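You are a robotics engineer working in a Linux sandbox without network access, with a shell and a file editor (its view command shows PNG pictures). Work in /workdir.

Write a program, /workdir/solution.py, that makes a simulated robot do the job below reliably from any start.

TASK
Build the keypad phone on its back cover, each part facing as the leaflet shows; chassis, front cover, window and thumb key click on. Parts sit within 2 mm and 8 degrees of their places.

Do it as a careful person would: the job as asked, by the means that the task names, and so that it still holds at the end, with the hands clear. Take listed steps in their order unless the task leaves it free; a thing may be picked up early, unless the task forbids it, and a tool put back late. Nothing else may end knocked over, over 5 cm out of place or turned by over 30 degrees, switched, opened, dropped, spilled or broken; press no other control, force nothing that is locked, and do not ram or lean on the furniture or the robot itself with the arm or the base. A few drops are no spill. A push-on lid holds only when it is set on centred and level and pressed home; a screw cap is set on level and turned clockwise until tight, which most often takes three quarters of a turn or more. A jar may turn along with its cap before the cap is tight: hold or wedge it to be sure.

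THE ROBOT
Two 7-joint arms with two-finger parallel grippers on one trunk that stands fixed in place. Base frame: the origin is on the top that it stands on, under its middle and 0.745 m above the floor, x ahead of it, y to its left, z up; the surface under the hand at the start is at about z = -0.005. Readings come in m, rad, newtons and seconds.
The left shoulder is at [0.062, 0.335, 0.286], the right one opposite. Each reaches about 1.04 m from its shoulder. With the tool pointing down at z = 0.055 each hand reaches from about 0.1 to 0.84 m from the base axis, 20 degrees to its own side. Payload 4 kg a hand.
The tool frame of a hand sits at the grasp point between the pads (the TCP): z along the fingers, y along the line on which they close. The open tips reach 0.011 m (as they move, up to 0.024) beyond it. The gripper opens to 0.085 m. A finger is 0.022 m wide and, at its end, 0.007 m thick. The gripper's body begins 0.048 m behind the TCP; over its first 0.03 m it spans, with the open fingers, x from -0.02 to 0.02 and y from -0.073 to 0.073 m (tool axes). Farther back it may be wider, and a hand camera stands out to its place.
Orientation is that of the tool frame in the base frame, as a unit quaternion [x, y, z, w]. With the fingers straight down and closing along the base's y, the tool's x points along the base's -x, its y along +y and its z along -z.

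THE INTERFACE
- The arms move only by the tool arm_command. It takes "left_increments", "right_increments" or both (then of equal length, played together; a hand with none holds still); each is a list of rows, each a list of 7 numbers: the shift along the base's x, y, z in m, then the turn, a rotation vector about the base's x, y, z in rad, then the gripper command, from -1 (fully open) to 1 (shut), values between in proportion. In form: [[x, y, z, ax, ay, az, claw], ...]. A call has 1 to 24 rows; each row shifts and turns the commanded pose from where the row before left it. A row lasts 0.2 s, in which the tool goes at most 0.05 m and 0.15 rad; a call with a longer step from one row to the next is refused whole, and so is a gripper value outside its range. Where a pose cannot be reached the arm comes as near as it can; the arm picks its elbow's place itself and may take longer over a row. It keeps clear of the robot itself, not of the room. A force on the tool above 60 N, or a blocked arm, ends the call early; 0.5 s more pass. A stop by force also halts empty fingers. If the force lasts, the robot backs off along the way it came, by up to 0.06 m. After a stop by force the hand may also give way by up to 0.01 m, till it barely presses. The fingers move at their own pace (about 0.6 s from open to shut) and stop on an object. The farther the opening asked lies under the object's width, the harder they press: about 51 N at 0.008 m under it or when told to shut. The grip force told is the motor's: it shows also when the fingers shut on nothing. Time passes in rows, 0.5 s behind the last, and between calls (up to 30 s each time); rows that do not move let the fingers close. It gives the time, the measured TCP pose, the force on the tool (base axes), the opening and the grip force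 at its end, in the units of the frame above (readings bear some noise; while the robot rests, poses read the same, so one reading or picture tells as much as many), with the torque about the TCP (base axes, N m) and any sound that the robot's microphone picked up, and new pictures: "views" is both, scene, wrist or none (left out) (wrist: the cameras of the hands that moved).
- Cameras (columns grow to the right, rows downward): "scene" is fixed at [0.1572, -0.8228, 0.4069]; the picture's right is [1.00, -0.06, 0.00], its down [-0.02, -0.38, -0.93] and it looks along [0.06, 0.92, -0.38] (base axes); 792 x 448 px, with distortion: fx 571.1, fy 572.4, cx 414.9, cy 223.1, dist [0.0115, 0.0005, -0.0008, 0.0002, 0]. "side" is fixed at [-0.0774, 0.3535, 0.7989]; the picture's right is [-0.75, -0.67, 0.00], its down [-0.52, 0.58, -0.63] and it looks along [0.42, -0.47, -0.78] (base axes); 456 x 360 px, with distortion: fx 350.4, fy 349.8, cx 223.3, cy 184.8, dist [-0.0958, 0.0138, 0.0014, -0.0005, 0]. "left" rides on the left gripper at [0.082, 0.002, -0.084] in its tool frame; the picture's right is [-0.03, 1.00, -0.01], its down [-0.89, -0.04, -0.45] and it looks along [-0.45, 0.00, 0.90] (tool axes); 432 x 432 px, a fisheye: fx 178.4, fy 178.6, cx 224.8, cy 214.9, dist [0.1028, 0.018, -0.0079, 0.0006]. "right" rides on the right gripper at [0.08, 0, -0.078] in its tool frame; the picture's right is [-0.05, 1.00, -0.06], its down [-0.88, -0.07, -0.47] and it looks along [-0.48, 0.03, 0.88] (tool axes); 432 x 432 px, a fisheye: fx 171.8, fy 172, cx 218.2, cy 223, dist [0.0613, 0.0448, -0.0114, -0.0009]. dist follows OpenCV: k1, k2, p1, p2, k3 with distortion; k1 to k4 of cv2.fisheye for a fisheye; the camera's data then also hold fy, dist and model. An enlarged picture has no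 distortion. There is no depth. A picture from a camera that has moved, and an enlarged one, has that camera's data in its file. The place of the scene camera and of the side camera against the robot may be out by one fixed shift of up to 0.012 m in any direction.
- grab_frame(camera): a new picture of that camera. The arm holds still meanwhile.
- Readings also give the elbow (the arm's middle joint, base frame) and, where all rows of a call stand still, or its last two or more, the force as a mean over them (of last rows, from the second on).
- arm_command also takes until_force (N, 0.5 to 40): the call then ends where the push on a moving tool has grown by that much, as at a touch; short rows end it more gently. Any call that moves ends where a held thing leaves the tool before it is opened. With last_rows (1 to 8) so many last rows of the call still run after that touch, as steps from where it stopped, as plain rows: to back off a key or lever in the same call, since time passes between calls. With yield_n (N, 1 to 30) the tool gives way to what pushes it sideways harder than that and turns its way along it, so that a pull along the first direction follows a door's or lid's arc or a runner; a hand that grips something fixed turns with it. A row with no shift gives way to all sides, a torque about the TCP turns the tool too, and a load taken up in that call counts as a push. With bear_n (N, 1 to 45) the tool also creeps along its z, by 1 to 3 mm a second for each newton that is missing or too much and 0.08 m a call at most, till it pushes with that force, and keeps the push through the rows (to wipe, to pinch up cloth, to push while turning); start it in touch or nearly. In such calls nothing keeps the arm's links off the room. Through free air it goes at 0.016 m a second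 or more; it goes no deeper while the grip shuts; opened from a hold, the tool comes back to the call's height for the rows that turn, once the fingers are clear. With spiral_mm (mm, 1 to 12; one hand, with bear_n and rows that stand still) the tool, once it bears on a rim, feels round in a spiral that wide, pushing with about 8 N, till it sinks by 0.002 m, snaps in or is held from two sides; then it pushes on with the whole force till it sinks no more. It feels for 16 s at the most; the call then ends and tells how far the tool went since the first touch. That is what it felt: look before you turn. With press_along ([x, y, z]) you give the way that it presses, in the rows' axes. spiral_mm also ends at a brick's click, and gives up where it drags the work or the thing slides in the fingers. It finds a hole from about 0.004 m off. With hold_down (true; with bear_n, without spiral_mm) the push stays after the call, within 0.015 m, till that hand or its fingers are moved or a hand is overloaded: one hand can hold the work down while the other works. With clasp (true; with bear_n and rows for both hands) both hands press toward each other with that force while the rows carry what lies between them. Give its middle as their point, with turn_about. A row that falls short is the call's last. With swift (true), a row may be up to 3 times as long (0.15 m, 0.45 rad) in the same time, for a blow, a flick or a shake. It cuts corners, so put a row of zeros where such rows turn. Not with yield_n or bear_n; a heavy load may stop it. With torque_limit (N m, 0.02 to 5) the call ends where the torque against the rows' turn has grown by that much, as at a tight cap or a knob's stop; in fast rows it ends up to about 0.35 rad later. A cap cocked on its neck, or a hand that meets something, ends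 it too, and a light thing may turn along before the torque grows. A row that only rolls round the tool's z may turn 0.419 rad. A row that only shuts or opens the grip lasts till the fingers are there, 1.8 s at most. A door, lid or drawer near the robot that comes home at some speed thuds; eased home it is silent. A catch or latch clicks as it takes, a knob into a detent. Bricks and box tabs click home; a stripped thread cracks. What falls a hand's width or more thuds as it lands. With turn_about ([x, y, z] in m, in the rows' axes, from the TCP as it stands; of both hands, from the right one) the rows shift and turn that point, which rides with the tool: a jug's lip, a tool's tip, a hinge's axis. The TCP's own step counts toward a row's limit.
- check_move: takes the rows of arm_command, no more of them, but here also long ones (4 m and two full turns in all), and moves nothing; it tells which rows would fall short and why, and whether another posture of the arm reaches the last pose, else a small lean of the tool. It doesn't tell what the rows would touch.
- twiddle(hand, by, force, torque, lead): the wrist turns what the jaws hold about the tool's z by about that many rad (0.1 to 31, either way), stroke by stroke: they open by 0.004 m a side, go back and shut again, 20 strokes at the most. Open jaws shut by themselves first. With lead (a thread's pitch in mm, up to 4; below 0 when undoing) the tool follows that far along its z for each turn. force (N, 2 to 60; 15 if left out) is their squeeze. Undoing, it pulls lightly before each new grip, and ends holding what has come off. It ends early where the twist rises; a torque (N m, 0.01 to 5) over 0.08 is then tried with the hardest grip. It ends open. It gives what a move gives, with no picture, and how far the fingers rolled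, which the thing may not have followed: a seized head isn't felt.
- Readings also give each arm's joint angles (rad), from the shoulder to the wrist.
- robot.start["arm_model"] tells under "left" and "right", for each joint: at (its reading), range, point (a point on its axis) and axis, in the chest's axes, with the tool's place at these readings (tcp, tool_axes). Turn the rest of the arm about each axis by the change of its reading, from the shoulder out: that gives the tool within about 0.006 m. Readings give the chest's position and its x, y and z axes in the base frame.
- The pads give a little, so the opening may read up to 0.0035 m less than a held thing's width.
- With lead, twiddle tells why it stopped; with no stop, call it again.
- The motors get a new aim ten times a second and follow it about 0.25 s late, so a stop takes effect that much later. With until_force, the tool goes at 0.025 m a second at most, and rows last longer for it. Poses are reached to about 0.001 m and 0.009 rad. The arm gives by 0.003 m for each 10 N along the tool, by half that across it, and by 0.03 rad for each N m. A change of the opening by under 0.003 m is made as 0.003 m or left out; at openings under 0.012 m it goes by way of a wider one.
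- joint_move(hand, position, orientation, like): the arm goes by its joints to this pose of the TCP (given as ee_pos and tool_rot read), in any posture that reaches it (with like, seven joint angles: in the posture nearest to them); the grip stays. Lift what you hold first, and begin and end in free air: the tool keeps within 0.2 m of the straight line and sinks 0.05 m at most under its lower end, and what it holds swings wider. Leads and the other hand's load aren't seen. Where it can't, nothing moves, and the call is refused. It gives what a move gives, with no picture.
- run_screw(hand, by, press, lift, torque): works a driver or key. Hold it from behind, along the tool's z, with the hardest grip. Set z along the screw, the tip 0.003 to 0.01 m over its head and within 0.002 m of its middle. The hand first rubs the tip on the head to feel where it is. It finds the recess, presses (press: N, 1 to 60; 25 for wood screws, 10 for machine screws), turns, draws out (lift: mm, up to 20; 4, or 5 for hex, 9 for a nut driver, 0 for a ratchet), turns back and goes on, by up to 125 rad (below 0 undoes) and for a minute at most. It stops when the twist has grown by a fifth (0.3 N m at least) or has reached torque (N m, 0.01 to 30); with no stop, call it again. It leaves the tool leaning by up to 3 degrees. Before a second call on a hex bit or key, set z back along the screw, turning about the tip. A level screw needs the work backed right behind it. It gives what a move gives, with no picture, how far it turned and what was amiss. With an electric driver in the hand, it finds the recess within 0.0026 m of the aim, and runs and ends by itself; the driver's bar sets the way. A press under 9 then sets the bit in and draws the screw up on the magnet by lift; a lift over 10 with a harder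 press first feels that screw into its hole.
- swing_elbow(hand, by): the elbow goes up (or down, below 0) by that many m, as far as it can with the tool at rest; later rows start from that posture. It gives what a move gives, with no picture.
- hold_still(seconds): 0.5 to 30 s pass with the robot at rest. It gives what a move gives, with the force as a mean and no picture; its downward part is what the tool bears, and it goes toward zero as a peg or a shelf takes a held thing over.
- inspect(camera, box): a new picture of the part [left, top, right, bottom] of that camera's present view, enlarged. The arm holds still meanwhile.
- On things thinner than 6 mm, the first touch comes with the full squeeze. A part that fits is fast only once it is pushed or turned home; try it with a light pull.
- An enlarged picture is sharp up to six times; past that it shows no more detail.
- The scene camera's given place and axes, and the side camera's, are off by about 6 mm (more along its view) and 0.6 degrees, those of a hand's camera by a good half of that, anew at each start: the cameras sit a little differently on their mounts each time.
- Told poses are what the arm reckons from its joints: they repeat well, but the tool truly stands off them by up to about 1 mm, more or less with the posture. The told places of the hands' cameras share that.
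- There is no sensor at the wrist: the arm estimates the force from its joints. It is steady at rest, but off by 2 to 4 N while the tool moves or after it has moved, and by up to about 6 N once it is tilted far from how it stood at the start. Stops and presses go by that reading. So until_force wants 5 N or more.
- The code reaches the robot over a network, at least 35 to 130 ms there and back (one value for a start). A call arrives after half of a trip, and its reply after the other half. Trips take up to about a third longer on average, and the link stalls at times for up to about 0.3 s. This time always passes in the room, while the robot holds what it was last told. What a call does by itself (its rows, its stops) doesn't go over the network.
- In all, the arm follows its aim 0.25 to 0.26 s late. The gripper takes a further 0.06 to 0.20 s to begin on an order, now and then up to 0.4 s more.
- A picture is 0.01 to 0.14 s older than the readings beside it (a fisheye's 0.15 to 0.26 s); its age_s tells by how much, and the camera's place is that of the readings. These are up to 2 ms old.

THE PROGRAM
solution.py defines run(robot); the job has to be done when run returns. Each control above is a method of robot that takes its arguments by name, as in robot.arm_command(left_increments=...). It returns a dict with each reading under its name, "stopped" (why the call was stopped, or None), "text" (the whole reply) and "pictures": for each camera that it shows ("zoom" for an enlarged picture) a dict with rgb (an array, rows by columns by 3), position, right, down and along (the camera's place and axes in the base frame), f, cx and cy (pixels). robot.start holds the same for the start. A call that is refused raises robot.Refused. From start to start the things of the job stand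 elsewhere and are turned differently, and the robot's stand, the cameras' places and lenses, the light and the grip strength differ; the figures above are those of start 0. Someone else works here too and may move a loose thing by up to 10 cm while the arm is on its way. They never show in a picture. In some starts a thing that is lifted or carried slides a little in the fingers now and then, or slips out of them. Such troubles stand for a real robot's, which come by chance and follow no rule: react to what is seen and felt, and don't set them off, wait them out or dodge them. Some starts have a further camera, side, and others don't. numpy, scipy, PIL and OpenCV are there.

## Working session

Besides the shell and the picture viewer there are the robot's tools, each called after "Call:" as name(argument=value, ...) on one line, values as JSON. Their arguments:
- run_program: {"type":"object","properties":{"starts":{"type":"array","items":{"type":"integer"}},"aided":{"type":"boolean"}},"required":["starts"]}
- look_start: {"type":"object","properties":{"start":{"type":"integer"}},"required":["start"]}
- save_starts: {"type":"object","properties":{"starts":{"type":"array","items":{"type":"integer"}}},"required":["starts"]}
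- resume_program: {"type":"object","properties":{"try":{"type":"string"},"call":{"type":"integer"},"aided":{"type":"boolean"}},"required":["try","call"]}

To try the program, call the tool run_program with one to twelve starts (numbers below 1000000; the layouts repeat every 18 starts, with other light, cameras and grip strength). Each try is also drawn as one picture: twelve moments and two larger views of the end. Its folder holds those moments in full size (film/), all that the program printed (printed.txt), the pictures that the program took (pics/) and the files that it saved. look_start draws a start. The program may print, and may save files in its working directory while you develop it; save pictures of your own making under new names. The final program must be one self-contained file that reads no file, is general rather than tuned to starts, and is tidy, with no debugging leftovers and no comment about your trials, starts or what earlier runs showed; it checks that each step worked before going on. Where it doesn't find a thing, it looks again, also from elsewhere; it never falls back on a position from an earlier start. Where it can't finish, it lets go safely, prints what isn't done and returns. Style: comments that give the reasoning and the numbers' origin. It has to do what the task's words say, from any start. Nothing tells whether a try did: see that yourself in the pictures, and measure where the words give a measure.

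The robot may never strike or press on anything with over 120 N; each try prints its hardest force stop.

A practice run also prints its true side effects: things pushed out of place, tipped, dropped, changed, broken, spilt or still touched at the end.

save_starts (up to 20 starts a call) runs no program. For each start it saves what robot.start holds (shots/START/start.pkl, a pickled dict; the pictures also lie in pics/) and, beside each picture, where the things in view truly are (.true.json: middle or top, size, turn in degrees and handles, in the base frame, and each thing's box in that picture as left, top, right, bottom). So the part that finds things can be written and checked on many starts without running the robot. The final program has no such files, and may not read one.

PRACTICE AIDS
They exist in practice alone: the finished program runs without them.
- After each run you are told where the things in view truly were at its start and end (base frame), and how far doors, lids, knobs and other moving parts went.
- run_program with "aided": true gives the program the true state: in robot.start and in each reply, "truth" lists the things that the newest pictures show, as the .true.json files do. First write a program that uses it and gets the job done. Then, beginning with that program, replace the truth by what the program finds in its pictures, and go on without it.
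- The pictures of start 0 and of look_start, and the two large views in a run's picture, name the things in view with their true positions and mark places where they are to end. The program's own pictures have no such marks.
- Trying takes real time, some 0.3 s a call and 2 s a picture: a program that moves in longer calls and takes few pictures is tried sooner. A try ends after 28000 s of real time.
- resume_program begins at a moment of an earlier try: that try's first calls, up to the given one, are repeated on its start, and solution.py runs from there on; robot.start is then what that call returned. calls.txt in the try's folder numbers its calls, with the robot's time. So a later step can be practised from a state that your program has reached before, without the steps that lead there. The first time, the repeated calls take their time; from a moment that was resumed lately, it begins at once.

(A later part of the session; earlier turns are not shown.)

```bash
cd /workdir && python3 dev/summ.py 028; cp -r dev/src dev/src_028; wc -l dev/src/*.py; cat dev/build.sh
```

```text
### 028_start21
  screen : grip 37.5 of 37.8 [ 0.9 1.6 -2.5 -0.6 0.2 0.3] [-0.6 0.3 7.7] @386
  front cover : !! None stopped in row 11 (right hand): the held thing left the tool; the commanded pose is now the measured o
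  front cover : TROUBLE front cover stopped in row 11 (right hand): the held thing left the tool
  window : no way x 2
  thumb key : lower [ 0.54 -1.05 -1.47] behind 3.4 [-0.4 0.3 10.3] gap 12.4 @567
  snaps 4 == end t=767 @589
### 028_start25
  camera : lower [ 0.44 -0.35 2.51] behind 3.8 [-1.9 1.4 6.6] gap 11.2 @99
  battery : held 0.48 [-0.1 0 0 0 0 0 ] slid 0.63 1.9 [-0.6 -0.1 -0.5 0 -3.3 0 ]
  snaps 4 == end t=703 @553
### 028_start29
  buzzer : off buzzer 0.49 [ 0.1 1.4 -0.6 8.5 -1.4 0 ] [1.45 0.3 ]
  snaps 4 == end t=729 @557
### 028_start31
  screen : no way x 3
  thumb key : look thumb key [307.27 172.64 5.14] 0.19 [310.6 169.9 1.6 -18.4 -23.9 0.3] 
  snaps 4 == end t=716 @582
### 028_start32
  battery : !! None stopped in row 6 (left hand): the held thing left the tool; the commanded pose is now the measured one
  battery : TROUBLE battery stopped in row 6 (left hand): the held thing left the tool; the 
  chassis : !! None stopped in row 19 (right hand): the held thing left the tool; the commanded pose is now the measured o
  chassis : TROUBLE chassis stopped in row 19 (right hand): the held thing left the tool; th
  chassis : grasp 9.1 seat room 4 hold [0 0 22.91] yaw,lean [-79.72 11.73]
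  chassis : !! None stopped in row 12 (right hand): the held thing left the tool; the commanded pose is now the measured o
  chassis : TROUBLE chassis stopped in row 12 (right hand): the held thing left the tool; th
  keypad : !! None stopped in row 10 (right hand): the held thing left the tool; the commanded pose is now the measured o
  keypad : TROUBLE keypad stopped in row 10 (right hand): the held thing left the tool; the
  keypad : grasp 6.2 aside room 4 hold [ 0 0. 22.3] yaw,lean [90.69 12.95]
  keypad : aside [329.99 -89.6 26.67] 92.02058594154809 [ 1.34 0.76 0.91 2.16 -0.99 0.72 -1.28]
  thumb key : look thumb key [ 295.94 -268.85 8.55] 0.42 [ 299.8 -272. 4.6 0 0 0 ] #
  thumb key : look thumb key [368.1 145.03 8.55] 0.15 [368.5 146. 6.1 0 0 0 ] #98
  thumb key : look thumb key [ 372.55 -235.47 8.55] 0.16 [ 373.1 -236.2 5.8 1.6 -1.6 0 ]
  thumb key : look thumb key [365.61 205.33 8.55] 0.17 [364.5 202.6 11. -33. 26.8 0.7] #1
  thumb key : look thumb key [ 371.78 -126.66 8.55] 0.15 [ 370.3 -127.9 7. -2.1 35.3 0.2]
  thumb key : look thumb key [279.59 3.1 8.55] 0.21 [287.3 3.9 6.9 18.7 -22.2 -0.2] #102
  thumb key : look thumb key [463.92 155.22 8.55] 0.24 [479.8 146.1 13.8 29.9 -2.9 -0.3] 
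  thumb key : look thumb key [479.66 145.16 15.5 ] 0.22 [450.9 157.6 6.8 30.1 28.4 -0.2] 
  thumb key : look thumb key [451.75 156.67 8.23] 0.28 [472.7 140.2 15.3 0.8 40.7 -0.1] #
  thumb key : look thumb key [ 299.75 -272.04 8.55] 0.43 [ 299.9 -272. 4.8 0 0 0 ] #
  snaps 4 == end t=963 @765
   84 dev/src/00_head.py
   91 dev/src/10_models.py
  144 dev/src/15_shape.py
   42 dev/src/20_view.py
  160 dev/src/30_fit.py
  240 dev/src/35_spot.py
   54 dev/src/40_calibrate.py
   72 dev/src/45_grasp.py
  200 dev/src/50_arm.py
  323 dev/src/60_bench.py
  375 dev/src/70_build.py
 1785 total
#!/bin/bash
cd /workdir; cat dev/src/*.py > dev/lib.py; cat dev/lib.py $@ > solution.py
```

```bash
cd /workdir; cat dev/src/00_head.py dev/src/10_models.py dev/src/15_shape.py dev/src/20_view.py
```

```text
"""Build the keypad phone on its back cover.

Lengths are in mm and poses are 4 x 4 matrices in the base frame; metres appear
only where the robot is called.
"""
import contextlib
import itertools
from collections import Counter, namedtuple

import cv2
import numpy as np
from scipy.spatial.transform import Rotation


# ------------------------------------------------------------------ poses

def shift(x=0.0, y=0.0, z=0.0):
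    pose = np.eye(4)
    pose[:3, 3] = x, y, z
    return pose


def turn(x=0.0, y=0.0, z=0.0):
    """The pose of a rotation vector."""
    pose = np.eye(4)
    pose[:3, :3] = cv2.Rodrigues(np.array([x, y, z], float))[0]
    return pose


def nudge(six):
    """The pose of three shifts and a rotation vector."""
    return shift(*six[:3]) @ turn(*six[3:6])


def inv(pose):
    return np.linalg.inv(pose)


def apply(pose, points):
    return np.asarray(points, float) @ pose[:3, :3].T + pose[:3, 3]


def rotvec(pose):
    return Rotation.from_matrix(pose[:3, :3]).as_rotvec()


def placed(pose, point):
    """The same orientation at another point."""
    pose = pose.copy()
    pose[:3, 3] = point
    return pose


def heading(pose):
    return np.arctan2(pose[1, 0], pose[0, 0])


def tilt(pose):
    """The angle between a part's top side and the vertical."""
    return np.arccos(np.clip(pose[2, 2], -1, 1))


def wrap(angle, period=2 * np.pi):
    return (angle + period / 2) % period - period / 2


def norm(vectors):
    return np.linalg.norm(vectors, axis=-1)


def unit(vectors):
    return vectors / np.maximum(norm(vectors), 1e-9)[..., None]


def ring(point, radius):
    angles = np.arange(8) * np.pi / 4
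    return point + radius * np.stack([np.cos(angles), np.sin(angles), 0 * angles], axis=1)


UP = np.array([0.0, 0.0, 1.0])
# Fingers straight down, closing along y, the hand camera on the robot's side.
DOWN = np.diag([-1.0, 1.0, -1.0, 1.0])


# ------------------------------------------------------------------ shapes

Slab = namedtuple("Slab", "colour w h z0 z1 x y r kind")


def box(colour, w, h, z0, z1, x=0.0, y=0.0, r=0.0):
    """A prism on a w x h rectangle with corners of radius r."""
    return Slab(colour, w, h, z0, z1, x, y, r, "solid")


def disc(colour, d, z0, z1, x=0.0, y=0.0):
    return box(colour, d, d, z0, z1, x, y, d / 2)


def cut(*args, **kwargs):
    """A hollow in the solids listed before it."""
    return box(*args, **kwargs)._replace(kind="cut")


def mark(colour, w, h, z, x=0.0, y=0.0, r=0.0):
    """A flat patch of another colour on a face at height z."""
    return Slab(colour, w, h, z, z, x, y, r, "mark")


def dot(colour, d, z, x=0.0, y=0.0):
    return mark(colour, d, d, z, x, y, d / 2)


SHAPES = {
    "back cover": [
        box("yellow", 52, 118, 0, 4.9, r=8), cut("yellow", 48, 114, 1.8, 4.9, r=6), dot("black", 8, 1.8, y=44),
        *[dot("black", 1.3, 1.8, 6.6 * np.cos(a), 20 + 6.6 * np.sin(a)) for a in np.radians(range(0, 360, 20))]],
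    "camera": [box("black", 12, 12, 0.4, 6, r=1.2), box("orange", 12, 12, 6, 7, r=1.2)],
    "speaker": [disc("black", 20, 0.4, 4.7), disc("steel", 12.8, 6.85, 6.9)],
    "battery": [box("blue", 36, 54, 0.5, 7.5, r=1.5), *[mark("gold", 4, 5.6, 7.5, x, 24.2) for x in (-6, 0, 6)]],
    "chassis": [box("black", 52, 118, 0, 7, r=8), mark("steel", 30, 60, 7, y=-18)],
    "buzzer": [disc("brass", 12, 0, 5.5), disc("gold", 10.9, 5.95, 6)],
    "earpiece": [box("red", 14, 9, 0.4, 6, r=1.5), mark("black", 10, 4, 6)],
    "board": [
        box("green", 44, 92, 0, 3, r=1.5), mark("steel", 24.8, 23.3, 3, y=25.8), mark("black", 16.4, 3.5, 3, y=8.9),
        *[dot("gold", 5.7, 3, x, -10.2 - 6.94 * row) for x in (-10.66, 0, 10.66) for row in range(5)]],
    "screen": [
        box("steel", 38, 40, 0.3, 4.1, r=1), mark("glass", 35, 32, 4.1, y=2.5), mark("orange", 22, 4.5, 4.1, y=-17)],
    "keypad": [
        box("grey", 40, 40, 0.5, 4, r=1.5), box("grey", 35.6, 35.6, 4, 7, r=2), disc("white", 5, 7, 8.7, y=11.2),
        mark("green", 8.4, 8.4, 7, -12, 11.2), mark("red", 8.4, 8.4, 7, 12, 11.2),
        *[mark("white", 10.1, 4.7, 7, x, 2.16 - 5.49 * row) for x in (-11.2, 0, 11.2) for row in range(4)]],
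    "front cover": [
        box("yellow", 52, 118, 0, 9.5, r=8), mark("black", 16, 2.4, 9.5, y=47),
        box("brown", 43, 45, 9.5, 11.3, y=15), cut("brown", 40.6, 42.6, 9.5, 11.3, y=15),
        cut("yellow", 34.8, 36.8, 7.5, 9.5, y=15, r=1.5), cut("yellow", 37.2, 37.2, 7.5, 9.5, y=-33, r=2.5),
        cut("yellow", 48, 114, 0, 7.5, r=6)],
    "window": [box("black", 39.6, 41.6, 0.8, 2.4, r=1.4), mark("clear", 33, 35, 2.4, r=0.8)],
    "thumb key": [disc("steel", 12.4, 0, 3.9)],
}

# A disc has the same outline either way up. The speaker's magnet tells its top, the thumb key's socket its underside.
TELLTALES = {"speaker": SHAPES["speaker"][1], "thumb key": disc("grey", 6.6, 0, 0.05)}

# The four stops that hold the back cover mirror the room, so they count only as hiding what is behind them.
STOPS = [*[box("unseen", 9.6, 18, 0, 7, x=x) for x in (-30.8, 30.8)],
         *[box("unseen", 18, 9.6, 0, 7, y=y) for y in (-63.8, 63.8)]]

# The lips round the small parts' seats, which hide their lower halves.
LIPS = {"back cover": [box("yellow", 16, 16, 1.8, 4.8, y=44, r=2), cut("yellow", 13.4, 13.4, 1.8, 4.8, y=44, r=1.2),
                       disc("yellow", 24, 1.8, 4.8, y=20), cut("yellow", 21.4, 21.4, 1.8, 4.8, y=20, r=10.7)],
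        "chassis": [box("black", 17.6, 12.6, 7, 9.5, 9, 47, r=2), disc("black", 15.5, 7, 9.5, -13, 47)]}

# seat: where the part's underside belongs, in the back cover's axes; period: the turn in degrees after
# which it looks the same (0 if round); tips: how far over its underside the fingertips go; press: the spot
# on its top that takes a fingertip; clicks: whether it snaps on.
# The pads ride up over a side of which they cover less than about 3.2 mm. So flat parts are gripped deep, even
# though the fingers then land on the lips round the seat and the part falls the last 1 to 2 mm into its lead-in.
Part = namedtuple("Part", "seat period tips press clicks")
PARTS = {      # in the leaflet's order
    "back cover": Part((0, 0, 0), 360, 0, None, False),
    "camera": Part((0, 44, 1.8), 90, 2.6, (0, 0, 7), False),
    "speaker": Part((0, 20, 1.8), 0, 0.5, (0, 0, 6.9), False),
    "battery": Part((0, -25.4, 1.8), 360, 3.3, (0, 0, 7.5), False),
    "chassis": Part((0, 0, 5), 360, 2.5, (0, 0, 7), True),
    "earpiece": Part((9, 47, 12), 180, 0.9, (0, 0, 6), False),
    "buzzer": Part((-13, 47, 12), 0, 0.8, (0, 0, 6), False),
    "board": Part((0, -9, 12), 360, -0.6, (0, 0, 3), False),
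    "keypad": Part((0, -33, 15), 360, 0, (0, -5, 7), False),
    "screen": Part((0, 15, 15), 360, 0, (0, 0, 4.1), False),
    "front cover": Part((0, 0, 12), 360, 2.5, (0, -5, 11.3), True),
    "window": Part((0, 15, 21.5), 180, -1.3, (0, 0, 2.4), True),
    "thumb key": Part((0, -21.8, 22), 0, 0.3, (0, 0, 4.6), True),
}


def tip_reach(gap):
    """How far the fingertips stand beyond the TCP: they swing on 57.5 mm links,
    from 10.6 mm when open to 23.8 mm when shut."""
    return np.sqrt(57.5 ** 2 - (gap / 2 - 5.6) ** 2) - 33.4


# One finger in its own axes: x outward from the gripping face, y from the tip toward the palm,
# z toward the camera. The short pieces stand for the tip's rounded corners.
FINGER = [box("pad", 5, 32.3, -11, 11, 4.1, 21.15), box("rubber", 1.5, 32.3, -11, 11, 0.85, 21.15),
          box("pad", 5, 4, -10, 10, 4.1, 4.05), box("rubber", 1.5, 4, -10, 10, 0.85, 4.05),
          box("unseen", 6.5, 3, -9, 7, 3.35, 1.5), box("unseen", 14, 30, -8, 8, 13.6, 25)]

# Typical look of each material in the hand cameras.
RGB = {"yellow": (178, 130, 30), "black": (52, 52, 54), "orange": (180, 98, 35), "steel": (145, 146, 147),
       "blue": (52, 72, 150), "gold": (190, 160, 60), "red": (148, 42, 45), "green": (48, 108, 60),
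       "glass": (39, 41, 42), "grey": (80, 84, 85), "white": (170, 168, 164), "clear": (84, 96, 100),
       "brass": (125, 95, 25), "rubber": (28, 28, 30), "pad": (100, 100, 104), "unseen": (30, 30, 30),
       "brown": (72, 60, 33), "ground": (85, 130, 155)}
GLARE = {"yellow": [(230, 170, 35), (225, 205, 65)], "gold": [(250, 230, 95), (255, 250, 160), (255, 250, 205)],
         "blue": [(140, 150, 215)], "steel": [(205, 205, 205), (255, 255, 255)]}
MATERIALS = list(RGB)
GROUND, UNSEEN = MATERIALS.index("ground"), MATERIALS.index("unseen")
PALETTE = np.array(list(RGB.values()), float)

Hits = namedtuple("Hits", "depth material upright face")


def outside(slab, points):
    """Distance of points from a slab's outline, seen from above; negative inside."""
    beyond = np.abs(points[..., :2] - (slab.x, slab.y)) - (slab.w / 2 - slab.r, slab.h / 2 - slab.r)
    return norm(np.maximum(beyond, 0)) + np.minimum(beyond.max(-1), 0) - slab.r


def outline(slab):
    """Points along a slab's outline, with their outward normals."""
    half = np.array([slab.w, slab.h]) / 2 - slab.r
    spacing = np.clip((slab.w + slab.h) / 30, 0.7, 2.0) * (1.5 if slab.kind == "mark" else 1)
    points, normals = [], []
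    corners = half * [(1, 1), (-1, 1), (-1, -1), (1, -1)]
    for k in range(4):
        count = int(round(norm(corners[k] - corners[k - 1]) / spacing))
        bend = int(round(slab.r * np.pi / 2 / spacing))
        stops = [(corners[k - 1] + (corners[k] - corners[k - 1]) * (i + 0.5) / count, k) for i in range(count)]
        stops += [(corners[k], k + (i + 0.5) / bend) for i in range(bend)]
        for centre, quarter in stops:
            normals.append([np.cos(quarter * np.pi / 2), np.sin(quarter * np.pi / 2), 0])
            points.append([*(centre + (slab.x, slab.y)), 0] + slab.r * np.array(normals[-1]))
    return np.reshape(points, (-1, 3)), np.reshape(normals, (-1, 3))


class Shape:
    """Slabs at their true size: their edges, and what a ray meets first."""

    def __init__(self, slabs, scale=1.0):
        self.slabs = [Slab(s.colour, *(scale * np.array(s[1:-1], float)), s.kind) for s in slabs]
        self.body = self.slabs[0]
        self.height = max(s.z1 for s in self.slabs)
        self.radius = np.hypot(self.body.w / 2 - self.body.r, self.body.h / 2 - self.body.r) + self.body.r
        self.middle = np.array([self.body.x, self.body.y, self.height / 2])
        self.round = self.body.r > 0.49 * self.body.w
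        self.small = self.radius < 15
        rims = []
        for slab in self.slabs:
            points, normals = outline(slab)
            for z, cap in ((slab.z1, 1), (slab.z0, -1))[:1 if slab.kind == "mark" else 2]:
                cap = cap if slab.kind == "solid" else 0
                rims.append(np.c_[points + (0, 0, z), normals, np.cross(normals, UP), np.full(len(points), cap)])
        if self.small and not self.round:      # it may lie on its side, where its corners make half of the outline
            for x, y, z in itertools.product((-1, 1), (-1, 1), np.arange(1, self.height - 0.5, 0.7)):
                corner = np.array([x, y]) * (np.array([self.body.w, self.body.h]) / 2 - 0.2 * self.body.r)
                rims.append([[*corner, z, x, y, 0, *UP, 0]])
        rims = np.concatenate(rims)
        self.points, self.normals, self.tangents, self.caps = rims[:, :3], rims[:, 3:6], rims[:, 6:9], rims[:, 9]

    @staticmethod
    def span(slab, origins, rays):
        """Where rays enter and leave a slab, and whether they do so by its sides."""
        count = 4 if slab.r == 0 else 8 if slab.r < 1.6 else 32
        angles = np.arange(count) * 2 * np.pi / count
        sides = np.stack([np.cos(angles), np.sin(angles), 0 * angles], axis=1)
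        reach = np.abs(sides) @ (slab.w / 2 - slab.r, slab.h / 2 - slab.r, 0) + slab.r + sides @ (slab.x, slab.y, 0)
        planes = np.vstack([sides, (0, 0, 1), (0, 0, -1)]).T
        rate = rays @ planes
        rate[rate == 0] = 1e-12
        depth = (np.r_[reach, slab.z1, -slab.z0] - origins @ planes) / rate
        entries, exits = np.where(rate < 0, depth, -np.inf), np.where(rate > 0, depth, np.inf)
        near, far = entries.max(1), exits.min(1)
        miss = near >= far
        near[miss] = far[miss] = np.inf
        return near, far, entries.argmax(1) < count, exits.argmin(1) < count

    def cast(self, origins, rays):
        spans = {i: self.span(s, origins, rays) for i, s in enumerate(self.slabs) if s.kind != "mark"}
        depth, face = np.full(len(rays), np.inf), np.full(len(rays), -1)
        upright = np.zeros(len(rays), bool)
        for i, (near, far, near_side, far_side) in spans.items():
            at, side = (near, near_side) if self.slabs[i].kind == "solid" else (far, far_side)
            filled = np.zeros(len(rays), bool)
            for j, (start, end, _, _) in spans.items():
                filled[(start < at + 0.01) & (at + 0.01 < end)] = self.slabs[j].kind == "solid"
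            first = filled & (at < depth)
            depth[first], face[first], upright[first] = at[first], i, side[first]
        flat = np.flatnonzero((face >= 0) & ~upright)
        spots = np.broadcast_to(origins, rays.shape)[flat] + rays[flat] * depth[flat, None]
        for i, slab in enumerate(self.slabs):
            if slab.kind == "mark":
                face[flat[(np.abs(spots[:, 2] - slab.z1) < 0.6) & (outside(slab, spots) < 0)]] = i
        materials = np.array([MATERIALS.index(s.colour) for s in self.slabs] + [GROUND])
        return Hits(depth, materials[face], upright, face)


def cast(things, origins, rays):
    """What rays meet first among (shape, pose) pairs; faces of later things count from 100 up."""
    best = None
    for k, (shape, pose) in enumerate(things):
        back = inv(pose)
        hits = shape.cast(apply(back, origins), rays @ back[:3, :3].T)
        hits = hits._replace(face=hits.face + 100 * k)
        best = hits if best is None else Hits(*(np.where(hits.depth < best.depth, a, b) for a, b in zip(hits, best)))
    return best


def paint(hits, ground=RGB["ground"]):
    """The colours to expect; the light comes from above, so sides are darker."""
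    colours = PALETTE[hits.material] * np.where(hits.upright, 0.55, 1)[:, None]
    return np.where((hits.material == GROUND)[:, None], ground, colours)


FINGER_SHAPE = Shape(FINGER)
LINKAGE_SHAPE = Shape([box("unseen", 44, 150, -60, 0)])


def finger_poses(gap):
    """The fingers in the tool frame; one is the other's mirror image."""
    return [np.array([[0, 0, 1, 0], [sign, 0, 0, sign * gap / 2], [0, -1, 0, tip_reach(gap)], [0, 0, 0, 1]])
            for sign in (1, -1)]


def hand_things(view):
    """The fingers and their linkage, which hide part of a hand camera's picture."""
    return [*[(FINGER_SHAPE, view.tool @ pose) for pose in finger_poses(view.gap)],
            (LINKAGE_SHAPE, view.tool @ shift(z=tip_reach(view.gap) - 38))]


# ------------------------------------------------------------------ pictures

class View:
    """A picture with its lens and the camera's pose (x right, y down, z along)."""

    def __init__(self, picture, arm=None):
        self.rgb = np.asarray(picture["rgb"], np.uint8)
        self.focal = np.array([picture["f"], picture.get("fy", picture["f"])], float)
        self.centre = np.array([picture["cx"], picture["cy"]], float)
        self.fisheye = np.array(picture["dist"]) if picture.get("model") == "fisheye" else None
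        axes = np.stack([picture["right"], picture["down"], picture["along"]], axis=1)
        self.told = shift(*1000 * np.array(picture["position"]))
        self.told[:3, :3] = Rotation.from_matrix(axes).as_matrix()
        self.pose = self.told
        if arm:
            self.pose = self.told @ arm.camera_fix
            # The camera's axes are told with one more digit than the tool's.
            self.tool = self.told @ inv(arm.mount)
            self.gap = arm.gap

    def pixels(self, local):
        """Where points given in the camera's axes fall in the picture."""
        side, depth = local[..., :2], local[..., 2:]
        if self.fisheye is None:
            return side / np.maximum(depth, 1e-3) * self.focal + self.centre
        angle = np.arctan2(norm(side)[..., None], depth)
        angle = angle * np.polyval([*self.fisheye[::-1], 1], np.minimum(angle, 1.5) ** 2)
        return unit(side) * angle * self.focal + self.centre

    def project(self, points):
        return self.pixels(apply(inv(self.pose), points))

    def rays(self, pixels):
        """Lines of sight of an enlarged picture's pixels, in the base axes."""
        side = (pixels - self.centre) / self.focal
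        return unit(np.concatenate([side, np.ones_like(side[..., :1])], axis=-1)) @ self.pose[:3, :3].T

    def covers(self, pixels, margin=0):
        size = np.array(self.rgb.shape[1::-1])
        return np.all((pixels >= margin) & (pixels <= size - 1 - margin), axis=-1)
```

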